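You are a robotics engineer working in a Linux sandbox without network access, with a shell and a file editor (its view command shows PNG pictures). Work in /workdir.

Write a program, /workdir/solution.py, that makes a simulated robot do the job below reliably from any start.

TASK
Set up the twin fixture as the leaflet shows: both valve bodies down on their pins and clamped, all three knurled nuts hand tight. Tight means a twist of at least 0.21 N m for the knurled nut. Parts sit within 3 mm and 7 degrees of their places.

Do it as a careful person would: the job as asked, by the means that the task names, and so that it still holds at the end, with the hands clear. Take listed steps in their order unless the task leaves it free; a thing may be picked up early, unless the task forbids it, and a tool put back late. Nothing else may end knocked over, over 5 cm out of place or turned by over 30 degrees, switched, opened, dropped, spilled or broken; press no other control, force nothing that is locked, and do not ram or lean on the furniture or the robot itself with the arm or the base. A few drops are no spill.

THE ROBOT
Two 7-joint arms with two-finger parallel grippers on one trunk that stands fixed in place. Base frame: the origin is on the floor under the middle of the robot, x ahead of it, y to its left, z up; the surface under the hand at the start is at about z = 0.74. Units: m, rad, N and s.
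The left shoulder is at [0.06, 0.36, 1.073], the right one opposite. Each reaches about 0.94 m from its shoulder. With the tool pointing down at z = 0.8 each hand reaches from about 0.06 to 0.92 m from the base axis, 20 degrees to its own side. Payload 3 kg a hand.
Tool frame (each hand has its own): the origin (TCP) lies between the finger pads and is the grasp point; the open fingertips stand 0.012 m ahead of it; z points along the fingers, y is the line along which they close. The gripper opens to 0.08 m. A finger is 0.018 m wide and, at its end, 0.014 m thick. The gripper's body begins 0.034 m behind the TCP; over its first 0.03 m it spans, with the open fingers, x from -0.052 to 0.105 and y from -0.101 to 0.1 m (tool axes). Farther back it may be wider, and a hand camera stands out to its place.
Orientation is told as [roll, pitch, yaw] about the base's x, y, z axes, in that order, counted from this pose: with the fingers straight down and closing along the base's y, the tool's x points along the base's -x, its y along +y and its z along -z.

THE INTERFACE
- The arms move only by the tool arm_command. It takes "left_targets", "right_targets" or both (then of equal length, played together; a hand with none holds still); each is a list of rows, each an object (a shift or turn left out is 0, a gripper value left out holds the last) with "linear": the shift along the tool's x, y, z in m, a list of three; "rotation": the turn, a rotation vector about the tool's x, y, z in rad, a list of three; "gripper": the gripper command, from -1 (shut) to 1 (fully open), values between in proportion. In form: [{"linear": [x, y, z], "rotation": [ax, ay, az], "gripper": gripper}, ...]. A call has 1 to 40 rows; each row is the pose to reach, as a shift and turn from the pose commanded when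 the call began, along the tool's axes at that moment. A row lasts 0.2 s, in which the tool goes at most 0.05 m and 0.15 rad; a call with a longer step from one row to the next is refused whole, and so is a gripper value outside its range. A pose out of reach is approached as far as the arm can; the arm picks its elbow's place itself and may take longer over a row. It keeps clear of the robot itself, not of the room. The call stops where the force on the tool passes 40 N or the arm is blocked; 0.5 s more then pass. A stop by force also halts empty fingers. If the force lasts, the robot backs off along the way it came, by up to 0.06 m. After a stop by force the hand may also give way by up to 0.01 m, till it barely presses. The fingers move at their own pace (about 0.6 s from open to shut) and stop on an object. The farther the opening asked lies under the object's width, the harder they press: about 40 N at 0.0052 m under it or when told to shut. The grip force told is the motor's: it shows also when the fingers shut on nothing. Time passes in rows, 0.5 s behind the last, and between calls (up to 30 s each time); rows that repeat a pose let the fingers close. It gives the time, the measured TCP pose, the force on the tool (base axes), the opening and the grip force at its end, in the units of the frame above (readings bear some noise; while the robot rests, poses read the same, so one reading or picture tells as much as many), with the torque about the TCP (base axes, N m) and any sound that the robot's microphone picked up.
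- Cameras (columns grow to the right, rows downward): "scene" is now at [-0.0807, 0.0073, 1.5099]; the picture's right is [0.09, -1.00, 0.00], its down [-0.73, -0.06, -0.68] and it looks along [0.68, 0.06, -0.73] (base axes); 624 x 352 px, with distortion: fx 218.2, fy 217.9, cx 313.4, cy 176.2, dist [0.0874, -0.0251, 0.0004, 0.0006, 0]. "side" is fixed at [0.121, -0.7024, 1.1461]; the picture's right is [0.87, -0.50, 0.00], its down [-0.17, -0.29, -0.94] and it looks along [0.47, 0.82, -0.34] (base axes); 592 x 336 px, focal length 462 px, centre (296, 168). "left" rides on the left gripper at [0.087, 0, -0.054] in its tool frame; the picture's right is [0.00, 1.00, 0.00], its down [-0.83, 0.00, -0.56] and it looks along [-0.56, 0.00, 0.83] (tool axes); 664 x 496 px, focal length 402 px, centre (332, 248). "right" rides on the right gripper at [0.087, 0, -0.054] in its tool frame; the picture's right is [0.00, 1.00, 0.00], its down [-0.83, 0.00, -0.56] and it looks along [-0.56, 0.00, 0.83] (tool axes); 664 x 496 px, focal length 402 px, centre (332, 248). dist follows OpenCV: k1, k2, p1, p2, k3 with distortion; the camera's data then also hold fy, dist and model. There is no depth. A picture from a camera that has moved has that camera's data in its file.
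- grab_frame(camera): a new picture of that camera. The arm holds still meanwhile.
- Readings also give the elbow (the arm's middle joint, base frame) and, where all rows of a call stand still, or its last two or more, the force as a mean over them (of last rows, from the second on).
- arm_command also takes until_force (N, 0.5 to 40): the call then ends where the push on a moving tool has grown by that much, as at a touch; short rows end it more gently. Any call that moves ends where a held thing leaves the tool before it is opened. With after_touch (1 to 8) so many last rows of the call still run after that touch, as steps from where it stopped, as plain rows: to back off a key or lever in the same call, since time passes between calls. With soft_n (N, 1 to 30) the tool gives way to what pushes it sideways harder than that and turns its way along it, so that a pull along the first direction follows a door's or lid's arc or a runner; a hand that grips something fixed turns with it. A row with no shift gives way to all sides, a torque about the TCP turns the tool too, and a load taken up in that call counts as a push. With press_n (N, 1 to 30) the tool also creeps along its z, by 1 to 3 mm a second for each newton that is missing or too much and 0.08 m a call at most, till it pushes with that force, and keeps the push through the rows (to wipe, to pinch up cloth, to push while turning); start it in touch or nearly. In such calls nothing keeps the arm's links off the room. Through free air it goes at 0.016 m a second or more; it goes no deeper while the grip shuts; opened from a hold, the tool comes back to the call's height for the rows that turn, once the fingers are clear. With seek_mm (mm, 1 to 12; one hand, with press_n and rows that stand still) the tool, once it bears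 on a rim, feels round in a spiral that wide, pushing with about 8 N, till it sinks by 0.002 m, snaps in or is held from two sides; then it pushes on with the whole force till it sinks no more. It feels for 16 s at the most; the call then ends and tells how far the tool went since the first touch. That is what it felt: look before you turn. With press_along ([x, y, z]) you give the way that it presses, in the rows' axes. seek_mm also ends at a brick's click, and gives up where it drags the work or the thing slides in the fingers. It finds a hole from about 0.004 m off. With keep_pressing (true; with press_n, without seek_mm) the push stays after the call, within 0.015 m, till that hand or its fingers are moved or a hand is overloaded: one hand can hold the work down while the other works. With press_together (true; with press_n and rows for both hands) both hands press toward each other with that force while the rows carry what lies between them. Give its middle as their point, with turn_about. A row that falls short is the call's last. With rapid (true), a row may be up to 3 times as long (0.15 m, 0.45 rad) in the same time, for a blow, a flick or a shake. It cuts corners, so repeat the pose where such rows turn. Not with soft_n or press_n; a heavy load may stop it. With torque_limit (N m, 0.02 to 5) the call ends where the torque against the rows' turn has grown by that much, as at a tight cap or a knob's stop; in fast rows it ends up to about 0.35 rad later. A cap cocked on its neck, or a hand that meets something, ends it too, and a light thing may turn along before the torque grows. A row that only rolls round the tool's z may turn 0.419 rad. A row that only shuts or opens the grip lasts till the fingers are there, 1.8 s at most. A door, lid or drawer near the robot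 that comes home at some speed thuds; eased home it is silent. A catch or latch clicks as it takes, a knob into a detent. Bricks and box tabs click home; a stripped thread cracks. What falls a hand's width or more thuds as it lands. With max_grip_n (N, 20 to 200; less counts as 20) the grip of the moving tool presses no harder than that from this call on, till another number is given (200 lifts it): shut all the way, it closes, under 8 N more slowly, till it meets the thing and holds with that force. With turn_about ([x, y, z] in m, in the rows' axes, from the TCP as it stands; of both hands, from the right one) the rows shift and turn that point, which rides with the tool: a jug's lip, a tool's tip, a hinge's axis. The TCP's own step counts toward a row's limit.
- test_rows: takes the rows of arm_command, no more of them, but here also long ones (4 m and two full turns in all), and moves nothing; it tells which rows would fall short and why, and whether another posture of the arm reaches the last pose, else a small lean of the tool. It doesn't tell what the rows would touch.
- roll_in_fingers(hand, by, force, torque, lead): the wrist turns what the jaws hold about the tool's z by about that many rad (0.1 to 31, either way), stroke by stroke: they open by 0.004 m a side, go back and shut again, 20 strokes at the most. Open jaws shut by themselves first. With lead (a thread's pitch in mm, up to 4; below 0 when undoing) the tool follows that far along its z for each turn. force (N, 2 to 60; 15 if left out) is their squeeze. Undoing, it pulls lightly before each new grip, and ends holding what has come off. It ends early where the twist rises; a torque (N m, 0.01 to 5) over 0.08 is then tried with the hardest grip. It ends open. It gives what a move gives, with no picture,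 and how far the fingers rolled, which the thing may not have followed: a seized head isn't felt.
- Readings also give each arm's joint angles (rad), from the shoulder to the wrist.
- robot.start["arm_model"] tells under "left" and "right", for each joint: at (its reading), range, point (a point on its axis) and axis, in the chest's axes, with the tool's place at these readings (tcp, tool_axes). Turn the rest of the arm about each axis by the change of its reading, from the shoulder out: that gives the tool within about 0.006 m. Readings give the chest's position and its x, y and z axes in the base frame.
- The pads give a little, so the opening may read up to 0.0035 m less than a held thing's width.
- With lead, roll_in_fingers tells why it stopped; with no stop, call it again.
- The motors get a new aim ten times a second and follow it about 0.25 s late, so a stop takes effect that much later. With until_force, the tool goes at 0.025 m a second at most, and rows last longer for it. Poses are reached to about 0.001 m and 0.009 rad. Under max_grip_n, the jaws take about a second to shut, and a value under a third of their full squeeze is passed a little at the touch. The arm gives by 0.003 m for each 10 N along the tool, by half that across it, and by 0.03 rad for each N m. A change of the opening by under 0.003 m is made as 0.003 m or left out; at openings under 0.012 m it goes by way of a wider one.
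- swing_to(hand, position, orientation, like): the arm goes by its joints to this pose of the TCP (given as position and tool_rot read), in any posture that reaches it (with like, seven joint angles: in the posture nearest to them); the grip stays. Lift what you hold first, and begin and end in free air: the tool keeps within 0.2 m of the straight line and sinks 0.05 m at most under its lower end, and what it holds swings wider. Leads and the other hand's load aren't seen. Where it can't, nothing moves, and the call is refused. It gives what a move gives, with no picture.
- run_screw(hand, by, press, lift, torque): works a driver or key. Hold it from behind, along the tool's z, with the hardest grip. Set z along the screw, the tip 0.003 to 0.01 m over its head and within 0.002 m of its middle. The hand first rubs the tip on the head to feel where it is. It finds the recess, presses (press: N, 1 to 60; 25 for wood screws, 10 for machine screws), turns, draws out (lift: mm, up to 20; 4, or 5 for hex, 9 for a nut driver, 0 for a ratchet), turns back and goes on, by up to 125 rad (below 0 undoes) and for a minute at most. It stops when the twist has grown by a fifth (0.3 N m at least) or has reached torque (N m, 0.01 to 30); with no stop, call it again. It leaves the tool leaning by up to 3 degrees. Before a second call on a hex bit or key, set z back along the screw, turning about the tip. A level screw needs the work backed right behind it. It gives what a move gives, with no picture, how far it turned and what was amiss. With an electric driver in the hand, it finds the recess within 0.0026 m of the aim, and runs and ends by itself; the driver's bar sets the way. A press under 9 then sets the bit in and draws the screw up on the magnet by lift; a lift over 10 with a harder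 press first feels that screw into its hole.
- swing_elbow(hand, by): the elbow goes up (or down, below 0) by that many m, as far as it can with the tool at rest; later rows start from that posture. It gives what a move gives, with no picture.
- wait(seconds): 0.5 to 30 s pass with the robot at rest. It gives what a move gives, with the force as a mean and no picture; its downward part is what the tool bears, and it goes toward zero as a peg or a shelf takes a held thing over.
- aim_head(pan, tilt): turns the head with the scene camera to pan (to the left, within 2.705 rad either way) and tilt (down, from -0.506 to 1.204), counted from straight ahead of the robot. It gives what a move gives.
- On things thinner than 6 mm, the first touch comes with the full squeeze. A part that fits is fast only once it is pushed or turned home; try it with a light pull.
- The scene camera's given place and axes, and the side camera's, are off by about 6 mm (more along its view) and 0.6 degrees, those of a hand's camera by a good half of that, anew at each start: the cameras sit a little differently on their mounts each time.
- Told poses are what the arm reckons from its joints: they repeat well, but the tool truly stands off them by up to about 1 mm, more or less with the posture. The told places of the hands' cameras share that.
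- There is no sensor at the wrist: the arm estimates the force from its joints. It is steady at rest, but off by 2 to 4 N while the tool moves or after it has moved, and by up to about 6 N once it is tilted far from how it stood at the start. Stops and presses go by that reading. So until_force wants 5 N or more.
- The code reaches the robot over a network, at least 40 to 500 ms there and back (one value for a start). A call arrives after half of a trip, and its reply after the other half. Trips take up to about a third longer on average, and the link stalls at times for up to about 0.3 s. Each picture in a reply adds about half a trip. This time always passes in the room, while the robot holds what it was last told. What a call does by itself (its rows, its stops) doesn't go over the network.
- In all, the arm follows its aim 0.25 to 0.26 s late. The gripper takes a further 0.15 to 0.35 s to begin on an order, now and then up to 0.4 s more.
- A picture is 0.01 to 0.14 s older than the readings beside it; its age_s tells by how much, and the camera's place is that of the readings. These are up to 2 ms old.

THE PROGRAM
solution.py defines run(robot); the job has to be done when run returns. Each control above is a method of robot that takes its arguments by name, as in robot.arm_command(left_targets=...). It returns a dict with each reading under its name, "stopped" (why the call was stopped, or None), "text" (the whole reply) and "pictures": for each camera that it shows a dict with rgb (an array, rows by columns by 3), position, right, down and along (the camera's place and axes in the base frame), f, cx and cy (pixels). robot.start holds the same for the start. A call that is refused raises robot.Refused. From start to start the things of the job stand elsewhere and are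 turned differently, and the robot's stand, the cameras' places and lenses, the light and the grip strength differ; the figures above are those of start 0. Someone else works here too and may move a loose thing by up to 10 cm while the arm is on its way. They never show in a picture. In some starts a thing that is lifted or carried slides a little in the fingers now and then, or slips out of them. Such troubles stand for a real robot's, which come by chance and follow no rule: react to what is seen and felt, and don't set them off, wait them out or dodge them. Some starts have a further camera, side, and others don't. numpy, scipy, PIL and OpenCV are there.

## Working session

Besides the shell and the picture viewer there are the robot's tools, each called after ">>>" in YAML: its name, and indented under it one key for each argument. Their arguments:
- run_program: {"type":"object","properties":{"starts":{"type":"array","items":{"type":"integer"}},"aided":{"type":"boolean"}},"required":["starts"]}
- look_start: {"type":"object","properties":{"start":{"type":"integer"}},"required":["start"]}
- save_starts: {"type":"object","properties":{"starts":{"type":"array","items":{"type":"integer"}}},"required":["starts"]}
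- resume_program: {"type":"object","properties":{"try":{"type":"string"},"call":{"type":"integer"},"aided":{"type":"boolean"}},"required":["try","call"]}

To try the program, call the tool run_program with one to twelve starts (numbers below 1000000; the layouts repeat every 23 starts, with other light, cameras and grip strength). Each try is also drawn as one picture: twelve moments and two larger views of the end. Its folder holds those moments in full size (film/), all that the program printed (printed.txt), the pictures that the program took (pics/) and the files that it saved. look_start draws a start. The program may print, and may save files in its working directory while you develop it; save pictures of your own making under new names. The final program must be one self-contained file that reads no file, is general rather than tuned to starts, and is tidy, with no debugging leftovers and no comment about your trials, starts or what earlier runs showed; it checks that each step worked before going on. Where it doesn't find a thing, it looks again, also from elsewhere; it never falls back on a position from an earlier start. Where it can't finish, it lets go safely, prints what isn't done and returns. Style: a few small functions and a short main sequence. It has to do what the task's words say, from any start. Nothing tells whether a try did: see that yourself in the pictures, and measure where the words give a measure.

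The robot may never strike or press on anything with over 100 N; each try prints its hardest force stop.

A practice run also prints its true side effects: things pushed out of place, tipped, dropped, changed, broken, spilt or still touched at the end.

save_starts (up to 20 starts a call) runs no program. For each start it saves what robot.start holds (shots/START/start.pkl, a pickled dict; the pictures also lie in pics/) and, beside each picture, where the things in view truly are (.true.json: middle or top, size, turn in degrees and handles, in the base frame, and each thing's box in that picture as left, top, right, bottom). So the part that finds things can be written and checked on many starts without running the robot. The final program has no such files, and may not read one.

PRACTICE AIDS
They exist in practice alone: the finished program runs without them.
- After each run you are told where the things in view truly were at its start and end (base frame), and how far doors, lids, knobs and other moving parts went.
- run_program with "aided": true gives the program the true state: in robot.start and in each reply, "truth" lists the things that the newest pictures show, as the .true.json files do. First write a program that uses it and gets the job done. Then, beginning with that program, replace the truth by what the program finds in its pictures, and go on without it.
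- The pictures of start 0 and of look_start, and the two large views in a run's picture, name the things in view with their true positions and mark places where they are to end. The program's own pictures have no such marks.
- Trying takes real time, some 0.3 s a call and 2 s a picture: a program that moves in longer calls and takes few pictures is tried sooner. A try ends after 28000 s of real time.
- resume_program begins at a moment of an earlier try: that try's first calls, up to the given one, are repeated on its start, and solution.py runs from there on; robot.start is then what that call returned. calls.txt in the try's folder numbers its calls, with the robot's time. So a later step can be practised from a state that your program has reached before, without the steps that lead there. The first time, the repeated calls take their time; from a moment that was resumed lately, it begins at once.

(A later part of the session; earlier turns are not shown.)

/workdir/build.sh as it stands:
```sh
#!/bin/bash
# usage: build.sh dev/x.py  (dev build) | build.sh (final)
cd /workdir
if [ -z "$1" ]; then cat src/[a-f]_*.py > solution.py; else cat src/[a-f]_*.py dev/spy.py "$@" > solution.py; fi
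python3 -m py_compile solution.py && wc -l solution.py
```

```bash
cd /workdir && cat src/e_plan.py src/f_job.py
```

```text
# ---------------------------------------------------------------- planning

JAW = np.array([[-10.2, -34], [10.2, -34], [10.2, 13.2], [-10.2, 13.2]], np.float32)      # mm, with a margin
EASY = 4                    # the cost of a move that needs no second thought
PLAY = 12 * MM              # how much wider than a part the fingers open round it


@dataclass(eq=False)
class Move:
    """A part's way from one place to another in one grip."""
    cost: float
    hand: Hand
    part: Part
    goal: Part
    held: np.ndarray        # the part's pose in the tool's frame
    width: float
    take: np.ndarray        # the tool's poses at both ends
    give: np.ndarray


@cache
def holds(kind):
    """The ways to hold a part: the tool's poses on it, the widths between the pads, and costs."""
    found = []
    for (rank, (axis, width, x, z, depth)), turned, pitch in product(enumerate(kind.grips), spins(2 if kind.symmetry else 1), range(-180, 180, 5)):
        tool = shift(x * MM, 0, z * MM) @ axis @ turned @ turn(y=np.radians(pitch)) @ DOWN @ shift(z=-depth * MM)
        solids = [apply(inv(tool), solid) for solid in kind.solids]
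        wider = [hull(solid[:, ::2]) for solid in solids if abs(solid[:, 1]).max() > (width / 2 + 0.3) * MM]
        if np.vstack(solids)[:, 2].min() > -30 * MM and not any(cv2.intersectConvexConvex(w / MM, JAW)[0] for w in wider):
            found.append((tool, width * MM, 0.4 * rank))
    return [np.array(column) for column in zip(*found)]


@cache
def variants(kind, fineness=24):
    """The turns that leave a part as it is."""
    turns = spins(kind.symmetry or fineness)
    return np.vstack([turns, turns @ about(kind.middle, turn(y=np.pi))]) if kind.reversible else turns


def crowding(hand, poses, widths, maps):
    """How near the hand comes to other things at these grips; infinite where it meets them."""
    openings = np.minimum(widths + PLAY, OPEN)
    (fingers, rest), (roomy, _) = (hand.room(poses, openings, heights, maps) for heights in (maps.tight, maps.roomy))
    cost = 3 * np.exp(-rest.clip(0) / (8 * MM)) + np.exp(-fingers.clip(0) / MM) + 0.7 * (roomy < 0)
    return np.where((fingers > 0.4 * MM) & (rest > 2 * MM), cost, np.inf)


def grips(hand, part, maps):
    """For each way to hold a part where it is, the best pose of the tool and its cost."""
    tools, widths, costs = holds(part.kind)
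    poses = part.pose @ variants(part.kind) @ tools[:, None]
    cost = hand.strain(poses) + costs[:, None]
    able = np.isfinite(cost)
    cost[able] += crowding(hand, poses[able], widths[able.nonzero()[0]], maps)
    best = np.arange(len(tools)), cost.argmin(1)
    return poses[best], cost[best]


def stopovers(bench, maps, part, seat):
    """Free spots on the bench and on the fixture's rim where a part can be set down on its way."""
    def free(points, margin):
        level = (abs(maps.tight - points[0, 2]) < 2 * MM) & bench.area
        return points[cv2.distanceTransform(level.astype(np.uint8), cv2.DIST_L2, 3)[cells(points)] * CELL > margin]

    size = norm(part.kind.points[:, :2], axis=1).max()
    spots = free(apply(bench.fixture, lattice(range(-200, 121, 40), range(-480, 481, 40), [-20])), size + 35 * MM)
    spots = spots[np.argsort(norm(spots - seat.middle, axis=1) + 0.5 * norm(spots - part.middle, axis=1))][:32:2]
    rim = np.vstack([lattice((-44, 44), (-120, -50, 50, 120), [0]), lattice((-20, 20), (-150, 150), [0])])
    return [*spots, *free(apply(bench.fixture, rim), min(size, 10 * MM))]


def link(hands, start, goal, options, level):
    """The best move between two places; level asks for a grip along the part's axis."""
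    tools, widths, _ = holds(start.kind)
    moves = []
    for hand in hands:
        (takes, first), (gives, second) = options(hand, start), options(hand, goal)
        cost = np.where(level & (tools[:, 2, 2] > -0.999), np.inf, first + second)
        best = cost.argmin()
        moves.append(Move(cost[best], hand, start, goal, inv(tools[best]), widths[best], takes[best], gives[best]))
    return min(moves, key=lambda move: move.cost)


def plan(bench, hands, part, seat, detour):
    """The best move of a part to its seat or, as a detour, to a stopover that turns it upright or brings it within reach."""
    kind, maps = part.kind, bench.heights(without=part)
    options = cache(lambda hand, place: grips(hand, place, maps))
    if not detour:
        return link(hands, part, seat, options, kind is NUT)

    def by_way_of(stop):
        move = link(hands, part, stop, options, False)
        move.cost += np.inf if gaps(stop.pose, kind.cloud, maps.roomy) < -MM else 50 * (stop.middle[2] - bench.z)
        choice = sum(np.isfinite(options(hand, stop)[1]).mean() for hand in hands)
        move.cost += 1 + min(link(hands, stop, seat, options, kind is NUT).cost, 100 - 50 * choice + 50 * stop.distance(seat))
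        return move

    spots = stopovers(bench, maps, part, seat)
    for rest in sorted((SAME, *kind.tumbles), key=lambda rest: -round(rest[2, 2])):
        turns = spins(1 if kind.symmetry == 0 and abs(rest[2, 2]) > 0.9 else 8)
        move = min((by_way_of(Part(kind, resting(kind, spin @ rest, spot))) for spot in spots for spin in turns), key=lambda move: move.cost)
        if np.isfinite(move.cost):
            break
    return move


def next_move(bench, hands, parts, seat):
    """The first easy move among these parts, else the best one, else one that clears a neighbour away."""
    moves = []
    for detour, part in product((False, True), parts):
        moves.append(plan(bench, hands, part, seat, detour))
        if moves[-1].cost < EASY + 3 * detour:
            break
    neighbours = [(other.distance(part), other) for part, other in product(parts, bench.loose) if other is not part]
    for distance, other in sorted(neighbours, key=lambda entry: entry[0]):
        if distance < 0.1 and not any(np.isfinite(move.cost) for move in moves):
            moves.append(plan(bench, hands, other, other, True))
    return min((move for move in moves if np.isfinite(move.cost)), key=lambda move: move.cost, default=None)


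# ---------------------------------------------------------------- handling a part

HOVER = 60 * MM
PITCH = 1.25                                # mm, of the studs' thread
SNUG, TIGHT, AMPLE = 0.22, 0.25, 0.34       # N m: to run a nut down to, to accept with a margin, to stop at
PECKS = [SAME] * 2 + [shift(radius * MM * np.sin(angle), radius * MM * np.cos(angle)) @ turn(z=0.017 * np.sin(2 * angle))
                      for radius, angle in product((0.8, 1.7), np.radians((180, 0, 120, 300, 240, 60)))]


def locate(bench, hand, part):
    """Looks at a part from close by and gives it as it truly lies."""
    view = hand.look()
    seeds = [Part(part.kind, shift(*offset) @ part.pose) for offset in lattice(range(-6, 7, 3), range(-6, 7, 3), [0])]
    for found in vote([view], [bench.sightings(view, seeds)]):
        if found.matches(part, 12 * MM):
            bench.forget(part)
            bench.loose.append(found)
            return found
    raise Failed('it is not where it was seen')


def in_hand(view, kind, held):
    """Where a part sits in the fingers, in which it may have slid."""
    axes, expected = turn(z=yaw_of(view.tool)), Part(kind, view.tool @ held)
    part = Part(kind, *fit([view], kind, expected.pose, (MM, 0.4 * MM, 0.3 * MM, 0.01, 0.02, 0.01), axes))
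    if part.score < 0.55 or not part.matches(expected, 1.2 * MM, 0.04):
        slides = [shift(z=-down * MM) @ view.tool @ twist([ahead * MM, 0, 0, 0, tilt, 0]) @ held
                  for ahead, down, tilt in product((-3, 0, 3), (0, 3, 6), (-0.2, 0, 0.2))]
        fits = [Part(kind, *fit([view], kind, pose, (MM, 0.4 * MM, 3 * MM, 0.01, 0.1, 0.01), axes)) for pose in slides]
        part = max([part] + fits, key=lambda other: other.score - 10 * other.distance(expected))
    return inv(view.tool) @ part.pose if part.score > 0.4 else held


def seated(view, seat):
    part = Part(seat.kind, *fit([view], seat.kind, seat.pose, (2 * MM, 2 * MM, 0.4 * MM, 0.01, 0.01, 0.03), reaches=(6, 3, 2)))
    return view.sees(seat.middle) and part.score > 0.45 and part.matches(seat, 2.5 * MM, 0.1)


def pick(bench, move):
    """Takes a part; gives the tool's pose where it did."""
    hand = move.hand
    hand.travel(raised(move.take, HOVER), bench.heights(), opening=move.width + 30 * MM)
    part = locate(bench, hand, move.part)
    take = min(part.pose @ variants(part.kind, 180) @ inv(move.held), key=lambda pose: apart(pose, move.take))
    if np.isinf(crowding(hand, raised(take, 0.4 * MM), move.width, bench.heights(without=part))):
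        raise Failed('something is in the way')
    hand.move(raised(take, 40 * MM), opening=move.width + PLAY)
    if hand.feel(take, step=5 * MM):
        raise Failed('the fingers met something')
    hand.grip(0)
    if not hand.holds(move.width):
        raise Failed('the grip missed')
    bench.forget(part)
    return take


def put(bench, move, give, entry):
    """Brings the held part down where the tool's pose says, feeling round for its seat if need be."""
    hand, kind, held, goal = move.hand, move.part.kind, move.held, give @ move.held
    hand.travel(raised(give, entry + 12 * MM), bench.heights(), apply(held, kind.cloud))
    for peck in PECKS if entry else PECKS[:1]:
        held = in_hand(hand.look(), kind, held)
        give = about(goal[:3, 3], peck) @ goal @ inv(held)
        hand.feel(raised(give, hand.pose[2, 3] - give[2, 3]), raised(give, -3 * MM))
        if not hand.holds(move.width):
            raise Failed('it slipped out of the fingers')
        if hand.reading[2, 3] < give[2, 3] + 2.5 * MM:
            return
        hand.move(raised(hand.pose, 5 * MM))
    raise Failed('it would not go down')


def let_go(hand):
    hand.grip(hand.width + PLAY)
    hand.move(raised(hand.pose, HOVER), step=20 * MM)


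def run_down(hand):
    """Spins the nut between the fingers till it bears."""
    for _ in range(4):
        if hand.note(hand.robot.roll_in_fingers(hand=hand.name, by=31, torque=SNUG, lead=PITCH)):
            return


def nip_up(hand, width):
    """Turns the nut between the fingers in small steps; gives the most twist that it bore over six of them."""
    start, most = hand.pose, 0.0
    for _ in range(3):
        hand.grip(0)
        twists = [0.0] * 5
        while most < AMPLE and len(twists) < 33 and hand.holds(width) and not hand.play([hand.pose @ turn(z=0.022)]):
            twists.append(hand.torque[2])
            most = max(most, np.mean(twists[-6:]))
        hand.grip(width + PLAY)
        if most >= AMPLE:
            break
        hand.move(start)
    return most


def carry(bench, move, final):
    """Takes a part to its goal; if that fails it is laid back where it was."""
    hand, kind = move.hand, move.part.kind
    take = pick(bench, move)
    try:
        put(bench, move, move.give, final * kind.entry * MM)
    except Failed:
        if hand.holds(move.width):
            put(bench, move, take, 0)
        raise
    if not final:
        bench.loose.append(move.goal)
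    elif kind is NUT:
        run_down(hand)
    let_go(hand)


# ---------------------------------------------------------------- the job

TOUR = ((0.47, 0.5, 0.3), (0.7, 0.48, 0.2), (0.7, 0.17, 0.2), (0.47, 0.15, 0.3))     # x, y to the arm's side, pitch
CLOSE_UPS = ((-0.35, 0), (0.05, 0.8), (0.3, -0.3), (0.05, -1.5))                      # pitch, yaw
PLATE_TOP = 0.76


class Job:
    def __init__(self, robot):
        self.hands, self.errors = [Hand(robot, 'left'), Hand(robot, 'right')], (Failed, robot.Refused)
        self.hand, self.bench, self.placed, self.mishaps, self.asides = self.hands[0], None, [], [], cycle((0, 0.03, 0.06))

    def persist(self, tries, step, *arguments):
        """Repeats a step till it tells that it worked."""
        for _ in range(tries):
            try:
                if step(*arguments):
                    return True
            except self.errors as why:
                print(f'{step.__name__}: {why}')
        return False

    def go(self, hand, pose):
        """Takes an empty hand to a pose, or as far above it as clears the bench."""
        if self.bench is None:
            hand.move(pose, opening=OPEN)
        else:
            maps = self.bench.heights()
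            hand.travel(raised(pose, max(20 * MM - min(hand.room(pose, OPEN, maps.roomy, maps)), 0)), maps, opening=OPEN)

    def park(self, hand):
        if apart(hand.pose, hand.home) > 0.01:
            self.go(hand, hand.home)
        return True

    def use(self, hand):
        """Gets the other arm out of this one's way."""
        self.hand = hand
        self.park(self.hands[hand is self.hands[0]])

    def visit(self, hand, poses):
        """Takes a picture from each pose."""
        self.use(hand)
        views = []
        for pose in poses:
            self.go(hand, pose)
            views.append(hand.look())
        return views

    def tour(self, aside):
        """Each hand's pictures of its half of the bench."""
        return {hand: self.visit(hand, [tool_pose((x - aside, (y - aside) * hand.side, 1.1), 0, pitch) for x, y, pitch in TOUR])
                for hand in self.hands}

    def survey(self):
        """Finds the fixture, calibrates both cameras on it and maps the bench."""
        aside = next(self.asides)
        views = self.tour(aside)
        plate, holes = max((find_plate(view, PLATE_TOP) for view in sum(views.values(), [])), key=lambda entry: entry[1])
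        if holes < 6:
            raise Failed('the fixture is not in sight')
        found = {}
        for hand in reversed(self.hands):
            point = plate[:3, 3] + [0, 0.03 * hand.side, 0]
            views[hand] += self.visit(hand, [hand.lookout(point, 0.265 + aside, *angles) for angles in CLOSE_UPS])
            found[hand] = solve_mount(views[hand], plate)
        fixture = found[self.hands[0]][1]
        for hand, (mount, plate) in found.items():
            hand.calibrate(mount, fixture @ inv(plate), views[hand], fixture)
        self.bench = Bench(fixture, sum(views.values(), []), self.placed)
        return True

    def search(self, seat, kind, points):
        """Looks for a missing part round these points, then all over the bench; tells whether the seat is filled."""
        for point in points:
            if self.bench.lacks(kind):
                hand = min(self.hands, key=lambda hand: norm(point - hand.shoulder) - 0.15 * (hand is self.hand))
                views = self.visit(hand, [hand.lookout(np.r_[point[:2], PLATE_TOP], 0.26, 0.35, yaw) for yaw in (0.5, -0.5, -1.5)])
                if sum(seated(view, seat) for view in views) > 1:
                    return True
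                self.bench.notice(views)
        if self.bench.lacks(kind):
            self.bench = Bench(self.bench.fixture, sum(self.tour(next(self.asides)).values(), []), self.placed)
        return False

    def choose(self, goal):
        """The next move toward a seat that the arm is known to be able to make, if there is one."""
        def rank(part):
            return part.middle[1] + (part.score < 0.25) + 2 * sum(part.matches(other, 15 * MM) for other in self.mishaps)

        while move := next_move(self.bench, self.hands, sorted(self.bench.of(goal.kind), key=rank), goal):
            self.use(move.hand)
            way = [raised(move.take, HOVER), move.take, raised(move.take, HOVER), raised(move.give, HOVER), move.give]
            if move.hand.reaches(*way):
                break
            move.hand.shunned.append(move.give if move.hand.reaches(*way[:2]) else move.take)
        return move

    def recover(self, move, seat):
        """Sets down what the hand still holds and finds out where the part is."""
        hand = move.hand
        self.mishaps.append(move.part)
        hand.shunned += [move.take, move.give]
        self.bench.forget(move.part)
        if hand.holds(move.width):
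            hand.feel(raised(hand.pose, -0.2), step=5 * MM)
        let_go(hand)
        return self.search(seat, move.part.kind, [hand.pose[:3, 3], seat.middle])

    def install(self, seat):
        """Makes one move toward a seat; tells whether the seat is filled."""
        goal, parts = Part(seat.kind, raised(seat.pose, LET_GO.get(seat.kind, 0))), self.bench.of(seat.kind)
        move = self.choose(goal)
        if move is None:
            for hand in self.hands:
                hand.shunned.clear()
            self.bench.forget(*parts)
            return self.search(seat, seat.kind, [part.middle for part in parts + [seat]])
        try:
            carry(self.bench, move, move.goal is goal)
        except self.errors as why:
            print(f'{move.part.kind.name}: {why}')
            return self.recover(move, seat)
        if move.goal is not goal:
            return False
        return seated(move.hand.look(), seat) or self.search(seat, seat.kind, [seat.middle]) or self.bench.lacks(seat.kind)

    def tighten(self, seat):
        """Tightens a nut that has been run down; tells whether it is tight."""
        maps = self.bench.heights(without=seat)
        move = link(self.hands, seat, seat, lambda hand, place: grips(hand, place, maps), True)
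        if np.isinf(move.cost):
            raise Failed('the nut is out of reach')
        hand = move.hand
        self.use(hand)
        hand.travel(raised(move.take, 30 * MM), self.bench.heights(), opening=move.width + PLAY)
        hand.feel(move.take, step=5 * MM)
        tight = nip_up(hand, move.width) >= TIGHT
        if not tight:
            run_down(hand)
        let_go(hand)
        return tight and seated(hand.look(), seat)

    def set_up(self):
        """Does the leaflet's steps in their order; tells how that went."""
        if not self.persist(3, self.survey):
            return 'Not done: the fixture and the leaflet were not found.'
        seats = [Part(kind, self.bench.fixture @ shift(0, y * MM, z * MM) @ turn(z=yaw)) for kind, y, z, yaw in STEPS]
        for seat in seats:
            if not self.persist(12, self.install, seat):
                return 'Not done, still to be seated: ' + ', '.join(left.kind.name for left in seats[len(self.placed):])
            self.placed.append(seat)
        for hand in self.hands:
            hand.shunned.clear()
        loose = sum(not self.persist(3, self.tighten, seat) for seat in seats if seat.kind is NUT)
        return f'Not done: {loose} of the nuts did not come tight.' if loose else 'Done: all parts are seated and the nuts are tight.'


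def run(robot):
    job = Job(robot)
    print(job.set_up())
    for hand in job.hands:
        job.persist(2, job.park, hand)
```

```bash
cd /workdir && cat dev/spy.py && cat brief.py && ./build.sh dev/full.py && nproc && free -g && ls runs
```

```text
# ---- DEV ONLY
import pickle, time, traceback, zlib, base64
np.set_printoptions(suppress=True, linewidth=200, precision=1)
class Spy:
    def __init__(s, robot):
        s.r = robot; s.start = robot.start; s.Refused = robot.Refused; s.n = 0; s.clock = 0; s.f = open('texts.txt', 'w'); s.truth = []; s.pics = 0; s.tw = []
    def __getattr__(s, name):
        def f(**kw):
            s.n += 1
            o = getattr(s.r, name)(**kw)
            s.last = o; s.clock = o.get('clock', s.clock); s.truth = o.get('truth', s.truth)
            opts = {k: (len(v) if k.endswith('targets') else v) for k, v in kw.items()}
            s.f.write(f'#{s.n} {name} {opts}\n{o["text"]}\n'); s.f.flush()
            h = 'left' if 'left_targets' in kw or kw.get('hand') == 'left' else 'right'
            if name == 'arm_command': s.tw.append('|%.0f|' % o[h + '_finger_force'] if 'max_grip_n' in kw else '%.0f' % (100 * o[h + '_wrist_torque'][2]))
            if name == 'roll_in_fingers': say('   roll', np.array(o[h + '_position']) * 1e3, o.get('fingers rolled'), o.get('strokes'), o['stopped'])
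            elif name == 'test_rows' and 'fall short' in o['text']: say('   test:', o['text'][:200])
            elif o['stopped'] and 'as was asked' not in o['stopped']: say('   STOP', np.array(o[h + '_position']) * 1e3, o[h + '_width'], o['stopped'])
            for k in o:
                if 'sound' in k or 'heard' in k: say('   SOUND', k, o[k])
            return o
        return f
def six(p): return np.r_[p[:3, 3] * 1000, np.degrees(rotvec(p))]
def say(*a): print(f'#{SPY.n} t{SPY.clock:.0f}', *a, flush=True)
def desc(h, p): return f'({p[0,3]:.3f},{p[1,3]:.3f},{p[2,3]-.74:.3f}) y{np.degrees(wrap(yaw_of(p))):.0f} p{np.degrees(np.arctan2(p[2,0],-p[2,2])):.0f} st{h.stretch(p):.3f} w{wrap(yaw_of(p)-h.bearing(p)):.1f}'
def true_near(part):
    T = [t for t in SPY.truth if part.kind.name.split()[-1] in t['name'] and part.kind.name.split()[0] in t['name'] and norm(np.array(t['centre']) - part.middle) < 0.03]
    return ' true ' + str([((np.array(t['centre']) - part.middle) * 1e3, t.get('yaw'), t.get('tilt')) for t in T]) if T else ''
def hook(name, after=None, before=None, owner=None):
    old = getattr(owner, name) if owner else globals()[name]
    def new(*a, **k):
        if before: before(*a, **k)
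        r = old(*a, **k)
        if after: after(r, *a, **k)
        return r
    new.__name__ = name
    setattr(owner, name, new) if owner else globals().__setitem__(name, new)
def dump_state(job):
    B = job.bench; pk = lambda L: [(KINDS.index(p.kind), p.pose, p.score) for p in L]
    d = dict(B.__dict__, loose=pk(B.loose), placed=pk(B.placed), cal=[(h.calibration.mount, h.calibration.base, h.calibration.bench_colour) for h in job.hands])
    open(f'state_{SPY.n:04d}.b64', 'wb').write(base64.b64encode(zlib.compress(pickle.dumps(d))))
hook('carry', before=lambda b, m, final: say(f'{m.part.kind.name} {"" if final else "STOPOVER "}{m.hand.name} c{m.cost:.1f} w{m.width*1e3:.0f}', desc(m.hand, m.take), '->', desc(m.hand, m.give)))
hook('locate', lambda r, b, h, p: say('   located', (r.middle - p.middle) * 1e3, f'{np.degrees(r.lean(p)):.1f}deg sc {r.score:.2f}', 'loose', len(b.loose), true_near(r)))
hook('in_hand', lambda r, v, k, held: say('   in hand', (Part(k, v.tool @ r).middle - Part(k, v.tool @ held).middle) * 1e3, np.degrees(rotvec(r @ inv(held))), f'sc {fit([v], k, v.tool @ r, (0,) * 6, reaches=(2,))[1]:.2f} w {v.width*1e3:.1f}', true_near(Part(k, v.tool @ r))))
hook('seated', lambda r, v, s: say('   seated', r, *(lambda p, sc: ((p[:3, 3] - s.pose[:3, 3]) * 1e3, round(sc, 2)))(*fit([v], s.kind, s.pose, (2 * MM, 2 * MM, 0.4 * MM, 0.01, 0.01, 0.03), reaches=(6, 3, 2))), true_near(s)))
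hook('feel', lambda r, h, *c, **k: (len(c) > 1 or r) and say('   feel', r, (h.reading[:3, 3] - c[-1][:3, 3]) * 1e3 - [0, 0, 3 * (len(c) > 1)], 'F', SPY.last[h.name + '_force']), owner=Hand)
hook('choose', before=lambda j, g: dump_state(j), owner=Job)
hook('search', lambda r, j, s, k, p: say('   search ->', r, [(p.middle * 1e3, round(float(p.score), 2), round(p.pose[2, 2])) for p in j.bench.of(k)], 'TRUE', [(t['centre'], t.get('tilt')) for t in SPY.truth if k.name in t['name']]), owner=Job)
hook('survey', lambda r, j, *a: say('survey', six(j.bench.fixture), [six(h.calibration.mount) for h in j.hands], six(j.hands[1].calibration.base), 'leaflet', len(j.bench.leaflet), [(k.name[:4], len(j.bench.of(k))) for k in KINDS]), owner=Job)
hook('nip_up', lambda r, h, w: say(f'   twist {r:.2f}', ' '.join(SPY.tw)), before=lambda h, w: setattr(SPY, 'tw', []))
real_run = run
def run(robot):
    global SPY
    SPY = Spy(robot)
    try: real_run(SPY)
    finally: say('end')
import sys,re
# anomalies only
for d in sys.argv[1:]:
    print('=====',d);last=None;shown=None;pecks=0
    for l in open(f'{d}/printed.txt'):
        l=l.rstrip();t=re.sub(r'^#\d+ t\d+ ','',l);bad=False
        if not t.startswith('   ') and '->' in t and l.startswith('#'):
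            last=l;pecks=0
            if 'STOPOVER' in t or float(re.search(r' c([\d.]+)',t)[1])>4:print(l);shown=l
            continue
        v=[float(x) for x in re.findall(r'-?\d+\.\d*',t)]
        if t.startswith('   located'):bad=max(map(abs,v[:3]))>4 or v[4]<0.55
        elif t.startswith('   in hand'):bad=max(map(abs,v[:3]))>2.6 or max(map(abs,v[3:6]))>2 or v[6]<0.55
        elif t.startswith('   feel'):bad=abs(v[2])>1.5
        elif t.startswith('   seated'):bad='False' in t or v[3]<0.5
        elif t.startswith('   roll'):bad=not(t.endswith('None') or 'asked' in t)
        elif t.startswith('survey'):l=l[:40]+l[l.index('leaflet'):];bad=True
        else:bad=True
        if bad:
            if last and shown!=last and not t.startswith(('end','Done','Not','   twist')):print(last);shown=last
            print(re.sub(r' +',' ',l.replace('array','').replace('; the commanded pose is now the measured one',''))[:420])
1268 solution.py
2
               total        used        free      shared  buff/cache   available
Mem:               3           0           3           0           0           3
Swap:              0           0           0
002_start1
004_start0
005_start0
006_start0
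007_start12
007_start14
007_start16
007_start17
007_start2
007_start3
007_start4
007_start6
008_start0
009_start0
010_start0
010_start2
011_start0
012_start0
012_start16
012_start2
012_start6
013_start0
```

>>> run_program:
  starts: [1,3,4,5,7,9,11,14,17,21,2,10]
  aided: true

```text
start 1: the program ran to its end; ended at 1341 s after 338 calls; force stops 0; side effects: none; picture: runs/014_start1/film.png
truly, at the start (base frame, m): locating pin middle [0.499, 0.024, 0.757], turned -21.0 degrees; locating pin middle [0.648, 0.312, 0.757], turned 35.0 degrees; locating pin middle [0.829, 0.36, 0.757], turned 142.0 degrees; locating pin middle [0.716, 0.467, 0.757], turned -138.0 degrees; heel post middle [0.634, 0.234, 0.764], turned -127.0 degrees; valve body middle [0.562, 0.373, 0.75], turned 56.0 degrees; strap clamp middle [0.552, 0.048, 0.746], turned -71.0 degrees; heel post middle [0.837, -0.099, 0.764], turned 59.0 degrees; valve body middle [0.562, 0.229, 0.75], turned -108.0 degrees; strap clamp middle [0.627, -0.39, 0.746], turned -125.0 degrees; bridge clamp middle [0.826, -0.302, 0.748], turned -43.0 degrees; thick washer middle [0.744, -0.284, 0.763], turned -86.0 degrees; thick washer middle [0.748, -0.344, 0.763], turned -86.0 degrees; thick washer middle [0.752, -0.404, 0.763], turned -86.0 degrees; knurled nut middle [0.553, -0.035, 0.749], turned 78.0 degrees; knurled nut middle [0.591, -0.098, 0.749], turned -163.0 degrees
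truly, at the end (base frame, m): locating pin middle [0.69, -0.072, 0.765], turned -31.0 degrees; locating pin middle [0.69, 0.028, 0.765], turned 8.0 degrees; locating pin middle [0.794, 0.283, 0.749], turned 158.0 degrees; locating pin middle [0.69, -0.028, 0.765], turned -3.0 degrees; heel post middle [0.49, 0.48, 0.764], turned -110.0 degrees; valve body middle [0.562, 0.373, 0.75], turned 56.0 degrees; strap clamp middle [0.552, 0.048, 0.746], turned -71.0 degrees; heel post middle [0.837, -0.099, 0.764], turned 59.0 degrees; valve body middle [0.81, 0.479, 0.75], turned 180.0 degrees; strap clamp middle [0.627, -0.39, 0.746], turned -125.0 degrees; bridge clamp middle [0.826, -0.302, 0.748], turned -43.0 degrees; thick washer middle [0.744, -0.284, 0.763], turned -86.0 degrees; thick washer middle [0.748, -0.344, 0.763], turned -86.0 degrees; thick washer middle [0.752, -0.404, 0.763], turned -86.0 degrees; knurled nut middle [0.553, -0.035, 0.749], turned 78.0 degrees; knurled nut middle [0.591, -0.098, 0.749], turned -163.0 degrees
), ([0.69, -0.028, 0.765], 180)]
#301 t1150    seated False [0. 0. 0.] 0.0 
#301 t1150    seated False [0. 0. 0.] 0.0 
#301 t1150    seated False [0. 0. 0.] 0.0 
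#301 t1150    search -> False [(array([794.5, 281.3, 749.6]), 0.7, 0)] TRUE [([0.69, -0.072, 0.765], 0), ([0.69, 0.028, 0.765], 180), ([0.794, 0.283, 0.749], 90), ([0.69, -0.028, 0.765], 180)]
#307 t1181    seated False [0. 0. 0.] 0.0 
#307 t1181    seated False [0. 0. 0.] 0.0 
#307 t1181    seated False [0. 0. 0.] 0.0 
#307 t1181    search -> False [(array([794.4, 281.6, 749.6]), 0.71, 0)] TRUE [([0.69, -0.072, 0.765], 0), ([0.69, 0.028, 0.765], 180), ([0.794, 0.283, 0.749], 90), ([0.69, -0.028, 0.765], 180)]
#313 t1213    seated False [0. 0. 0.] 0.0 
#313 t1213    seated False [0. 0. 0.] 0.0 
#313 t1213    seated False [0. 0. 0.] 0.0 
#313 t1213    search -> False [(array([794.8, 281.2, 749.6]), 0.72, 0)] TRUE [([0.69, -0.072, 0.765], 0), ([0.69, 0.028, 0.765], 180), ([0.794, 0.283, 0.749], 90), ([0.69, -0.028, 0.765], 180)]
#319 t1244    seated False [0. 0. 0.] 0.0 
#319 t1244    seated False [0. 0. 0.] 0.0 
#319 t1244    seated False [0. 0. 0.] 0.0 
#319 t1244    search -> False [(array([794.6, 281.4, 749.6]), 0.69, 0)] TRUE [([0.69, -0.072, 0.765], 0), ([0.69, 0.028, 0.765], 180), ([0.794, 0.283, 0.749], 90), ([0.69, -0.028, 0.765], 180)]
#325 t1274    seated False [0. 0. 0.] 0.0 
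#325 t1274    seated False [0. 0. 0.] 0.0 
#325 t1274    seated False [0. 0. 0.] 0.0 
#325 t1274    search -> False [(array([794.5, 281.3, 749.6]), 0.72, 0)] TRUE [([0.69, -0.072, 0.765], 0), ([0.69, 0.028, 0.765], 180), ([0.794, 0.283, 0.749], 90), ([0.69, -0.028, 0.765], 180)]
#331 t1305    seated False [0. 0. 0.] 0.0 
#331 t1305    seated False [0. 0. 0.] 0.0 
#331 t1305    seated False [0. 0. 0.] 0.0 
#331 t1305    search -> False [(array([794.6, 281.4, 749.6]), 0.71, 0)] TRUE [([0.69, -0.072, 0.765], 0), ([0.69, 0.028, 0.765], 180), ([0.794, 0.283, 0.749], 90), ([0.69, -0.028, 0.765], 180)]
#337 t1333    seated False [0. 0. 0.] 0.0 
#337 t1333    seated False [0. 0. 0.] 0.0 
#337 t1333    seated False [0. 0. 0.] 0.0 
#337 t1333    search -> False [(array([794.4, 281.3, 749.6]), 0.73, 0)] TRUE [([0.69, -0.072, 0.765], 0), ([0.69, 0.028, 0.765], 180), ([0.794, 0.283, 0.749], 90), ([0.69, -0.028, 0.765], 180)]
Not done, still to be seated: locating pin, valve body, valve body, heel post, heel post, bridge clamp, strap clamp, strap clamp, washer, washer, washer, knurled nut, knurled nut, knurled nut
#338 t1340 end

start 3: the program ran to its end; ended at 1542 s after 653 calls; force stops 1, the hardest at 40 N; side effects: none; picture: runs/014_start3/film.png
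truly, at the start (base frame, m): locating pin middle [0.51, 0.284, 0.749], turned 89.0 degrees; locating pin middle [0.432, 0.403, 0.757], turned -5.0 degrees; locating pin middle [0.771, 0.496, 0.757], turned -5.0 degrees; locating pin middle [0.432, 0.294, 0.757], turned 10.0 degrees; heel post middle [0.454, 0.235, 0.764], turned 6.0 degrees; valve body middle [0.445, 0.664, 0.75], turned -165.0 degrees; strap clamp middle [0.541, -0.038, 0.746], turned -33.0 degrees; heel post middle [0.542, 0.618, 0.764], turned 75.0 degrees; valve body middle [0.43, 0.153, 0.75], turned 166.0 degrees; strap clamp middle [0.426, 0.001, 0.746], turned -131.0 degrees; bridge clamp middle [0.51, -0.141, 0.748], turned -167.0 degrees; thick washer middle [0.783, -0.073, 0.763], turned -122.0 degrees; thick washer middle [0.751, -0.124, 0.763], turned -122.0 degrees; thick washer middle [0.72, -0.175, 0.763], turned -122.0 degrees; knurled nut middle [0.438, -0.268, 0.749], turned -90.0 degrees; knurled nut middle [0.735, -0.272, 0.749], turned 54.0 degrees
truly, at the end (base frame, m): locating pin middle [0.59, 0.272, 0.765], turned -133.0 degrees; locating pin middle [0.59, 0.228, 0.765], turned 45.0 degrees; locating pin middle [0.59, 0.172, 0.765], turned -96.0 degrees; locating pin middle [0.59, 0.128, 0.765], turned -46.0 degrees; heel post middle [0.59, 0.066, 0.772], turned -6.0 degrees; valve body middle [0.59, 0.25, 0.78], turned 90.0 degrees; strap clamp middle [0.59, 0.089, 0.796], turned 91.0 degrees; heel post middle [0.59, 0.334, 0.772], turned 14.0 degrees; valve body middle [0.59, 0.15, 0.78], turned 90.0 degrees; strap clamp middle [0.59, 0.312, 0.796], turned -90.0 degrees; bridge clamp middle [0.59, 0.201, 0.793], turned -89.0 degrees; thick washer middle [0.59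, 0.304, 0.804], turned -49.0 degrees; thick washer middle [0.59, 0.2, 0.804], turned -48.0 degrees; thick washer middle [0.589, 0.096, 0.804], turned -15.0 degrees; knurled nut middle [0.59, 0.2, 0.816], turned -84.0 degrees; knurled nut middle [0.59, 0.096, 0.816], turned 113.0 degrees
 0)]
#438 t828    feel False [ 0.3 -1.  -0.6] F [-0.6, -0.8, 3.9]
#439 t894    roll [590.   95.3 830.9] 18.675 7 None
#440 t958    roll [590.1  95.4 827.2] 15.708 6 None
#441 t982    roll [589.7  95.6 826.4] 1.937 3 the twist at the wrist rose to the torque asked for
#444 t985    seated True [-0.2 -0.7 -0.2] 0.57  true [(array([0.6, 0. , 1.5]), 131.0, 0)]
#446 t992 knurled nut left c0.0 w30 (0.436,-0.267,0.016) y-106 p-0 st0.652 w-0.0 -> (0.589,0.200,0.091) y-60 p-0 st0.466 w0.0
#448 t1001    located [ 1.8 -2.7  0. ] 0.0deg sc 0.80 loose 2  true [(array([0.2, 1.8, 1.5]), -90.0, 0)]
#453 t1013    in hand [ 0.9 -0.1  1.7] [-0.   1.1 -0. ] sc 0.53 w 28.6  true [(array([-0. ,  0.6,  1.2]), -44.0, 1)]
#454 t1016    feel True [0.8 0.5 1. ] F [-0.4, 1.6, -0.8]
#455 t1081    roll [589.6 198.8 826.5] 18.85 7 None
#456 t1143    roll [589.7 198.7 823.1] 15.708 6 None
#457 t1177    roll [589.4 199.5 821.8] 3.211 4 the twist at the wrist rose to the torque asked for
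#460 t1179    seated True [ 0.2 -1.7  0. ] 0.7  true [(array([0.6, 0. , 1.5]), -68.0, 0)]
#461 t1179 knurled nut left c0.0 w30 (0.385,-0.114,0.016) y-136 p-0 st0.499 w-0.6 -> (0.589,0.304,0.091) y-45 p-0 st0.445 w0.1
#463 t1184    located [-1.1 -2.1  0. ] 0.0deg sc 0.80 loose 1 
#468 t1196    in hand [-0.2  1.2  2. ] [-0.   2.4 -0.1] sc 0.62 w 29.4 
#469 t1200    feel True [ 1.1 -0.6  0.9] F [-1.8, -1.0, 0.0]
#470 t1267    roll [589.7 302.8 827.6] 19.024 7 None
#471 t1329    roll [589.7 302.9 827.1] 15.708 6 None
#472 t1366    roll [589.7 302.7 827.1] 2.548 5 the twist at the wrist rose to the torque asked for
#475 t1369    seated True [ 0.1 -2.3  0. ] 0.73 
#519 t1413    twist 0.35 |33| 14 19 14 10 15 16 9 6 10 -2 -4 -4 1 0 1 -6 -8 -14 -8 13 21 20 16 14 24 30 21 22 |0| -17 |32| -10 17 22 33 37 33 30 34 44 |0|
#522 t1415    seated True [ 0.1 -2.   0.1] 0.65  true [(array([0.6, 0. , 1.5]), 113.0, 0)]
#617 t1504    twist 0.31 |32| 15 3 15 15 17 15 12 16 5 3 2 1 1 -4 -6 -5 -9 -10 -13 4 14 33 25 24 32 30 36 35 |0| -16 |32| 14 22 34 34 34 29 30 23 21 19 23 18 19 16 17 11 10 9 9 8 -6 4 -7 -4 -12 -12 -8 8 |0| -16 |32| -18 -15 -14 -4 5 19 27 23 27 29 28 28 26 27 13 26 22 22 19 12 14 4 13 13 1 -2 -8 -8 |0| -15
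#620 t1506    seated True [ 0.9 -1.6  0. ] 0.67  true [(array([0.6, 0. , 1.5]), -84.0, 0)]
#649 t1534    twist 0.37 |32| 17 23 13 21 26 23 23 19 19 3 3 3 -7 -6 -11 -4 2 16 24 31 32 24 29 53 52 |0|
#652 t1537    seated True [ 0.8 -1.5 -0. ] 0.7 
Done: all parts are seated and the nuts are tight.
#653 t1542 end

start 4: the program ran to its end; ended at 1320 s after 450 calls; force stops 0; side effects: none; picture: runs/014_start4/film.png
truly, at the start (base frame, m): locating pin middle [0.742, 0.142, 0.757], turned -89.0 degrees; locating pin middle [0.525, 0.281, 0.757], turned -127.0 degrees; locating pin middle [0.723, 0.112, 0.749], turned 92.0 degrees; locating pin middle [0.76, 0.037, 0.757], turned 23.0 degrees; heel post middle [0.522, 0.459, 0.764], turned 169.0 degrees; valve body middle [0.464, 0.416, 0.75], turned -100.0 degrees; strap clamp middle [0.798, -0.421, 0.746], turned 12.0 degrees; heel post middle [0.486, 0.08, 0.764], turned -157.0 degrees; valve body middle [0.505, 0.214, 0.75], turned 8.0 degrees; strap clamp middle [0.605, -0.256, 0.746], turned -170.0 degrees; bridge clamp middle [0.447, -0.416, 0.748], turned 95.0 degrees; thick washer middle [0.808, -0.2, 0.763], turned -104.0 degrees; thick washer middle [0.794, -0.258, 0.763], turned -104.0 degrees; thick washer middle [0.779, -0.316, 0.763], turned -104.0 degrees; knurled nut middle [0.667, -0.17, 0.749], turned 132.0 degrees; knurled nut middle [0.548, -0.326, 0.749], turned 71.0 degrees
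truly, at the end (base frame, m): locating pin middle [0.64, 0.022, 0.765], turned -111.0 degrees; locating pin middle [0.64, 0.078, 0.765], turned -144.0 degrees; locating pin middle [0.64, 0.122, 0.765], turned 147.0 degrees; locating pin middle [0.64, -0.022, 0.765], turned -8.0 degrees; heel post middle [0.64, 0.184, 0.772], turned 122.0 degrees; valve body middle [0.64, 0.1, 0.78], turned -90.0 degrees; strap clamp middle [0.64, -0.06, 0.796], turned 90.0 degrees; heel post middle [0.64, -0.084, 0.772], turned -171.0 degrees; valve body middle [0.64, -0.001, 0.78], turned -90.0 degrees; strap clamp middle [0.64, 0.161, 0.796], turned -90.0 degrees; bridge clamp middle [0.64, 0.05, 0.793], turned 90.0 degrees; thick washer middle [0.64, 0.154, 0.804], turned -75.0 degrees; thick washer middle [0.64, 0.049, 0.804], turned -135.0 degrees; thick washer middle [0.64, -0.055, 0.804], turned -134.0 degrees; knurled nut middle [0.64, 0.05, 0.816], turned -156.0 degrees; knurled nut middle [0.64, -0.054, 0.816], turned 149.0 degrees
640,0.050,0.093) y75 p-0 st0.623 w-0.1
#323 t829    located [ 0.2 -0.5  0. ] 0.0deg sc 0.63 loose 2  true [(array([ 1.2,  0.5, -0.9]), 132.0, 0)]
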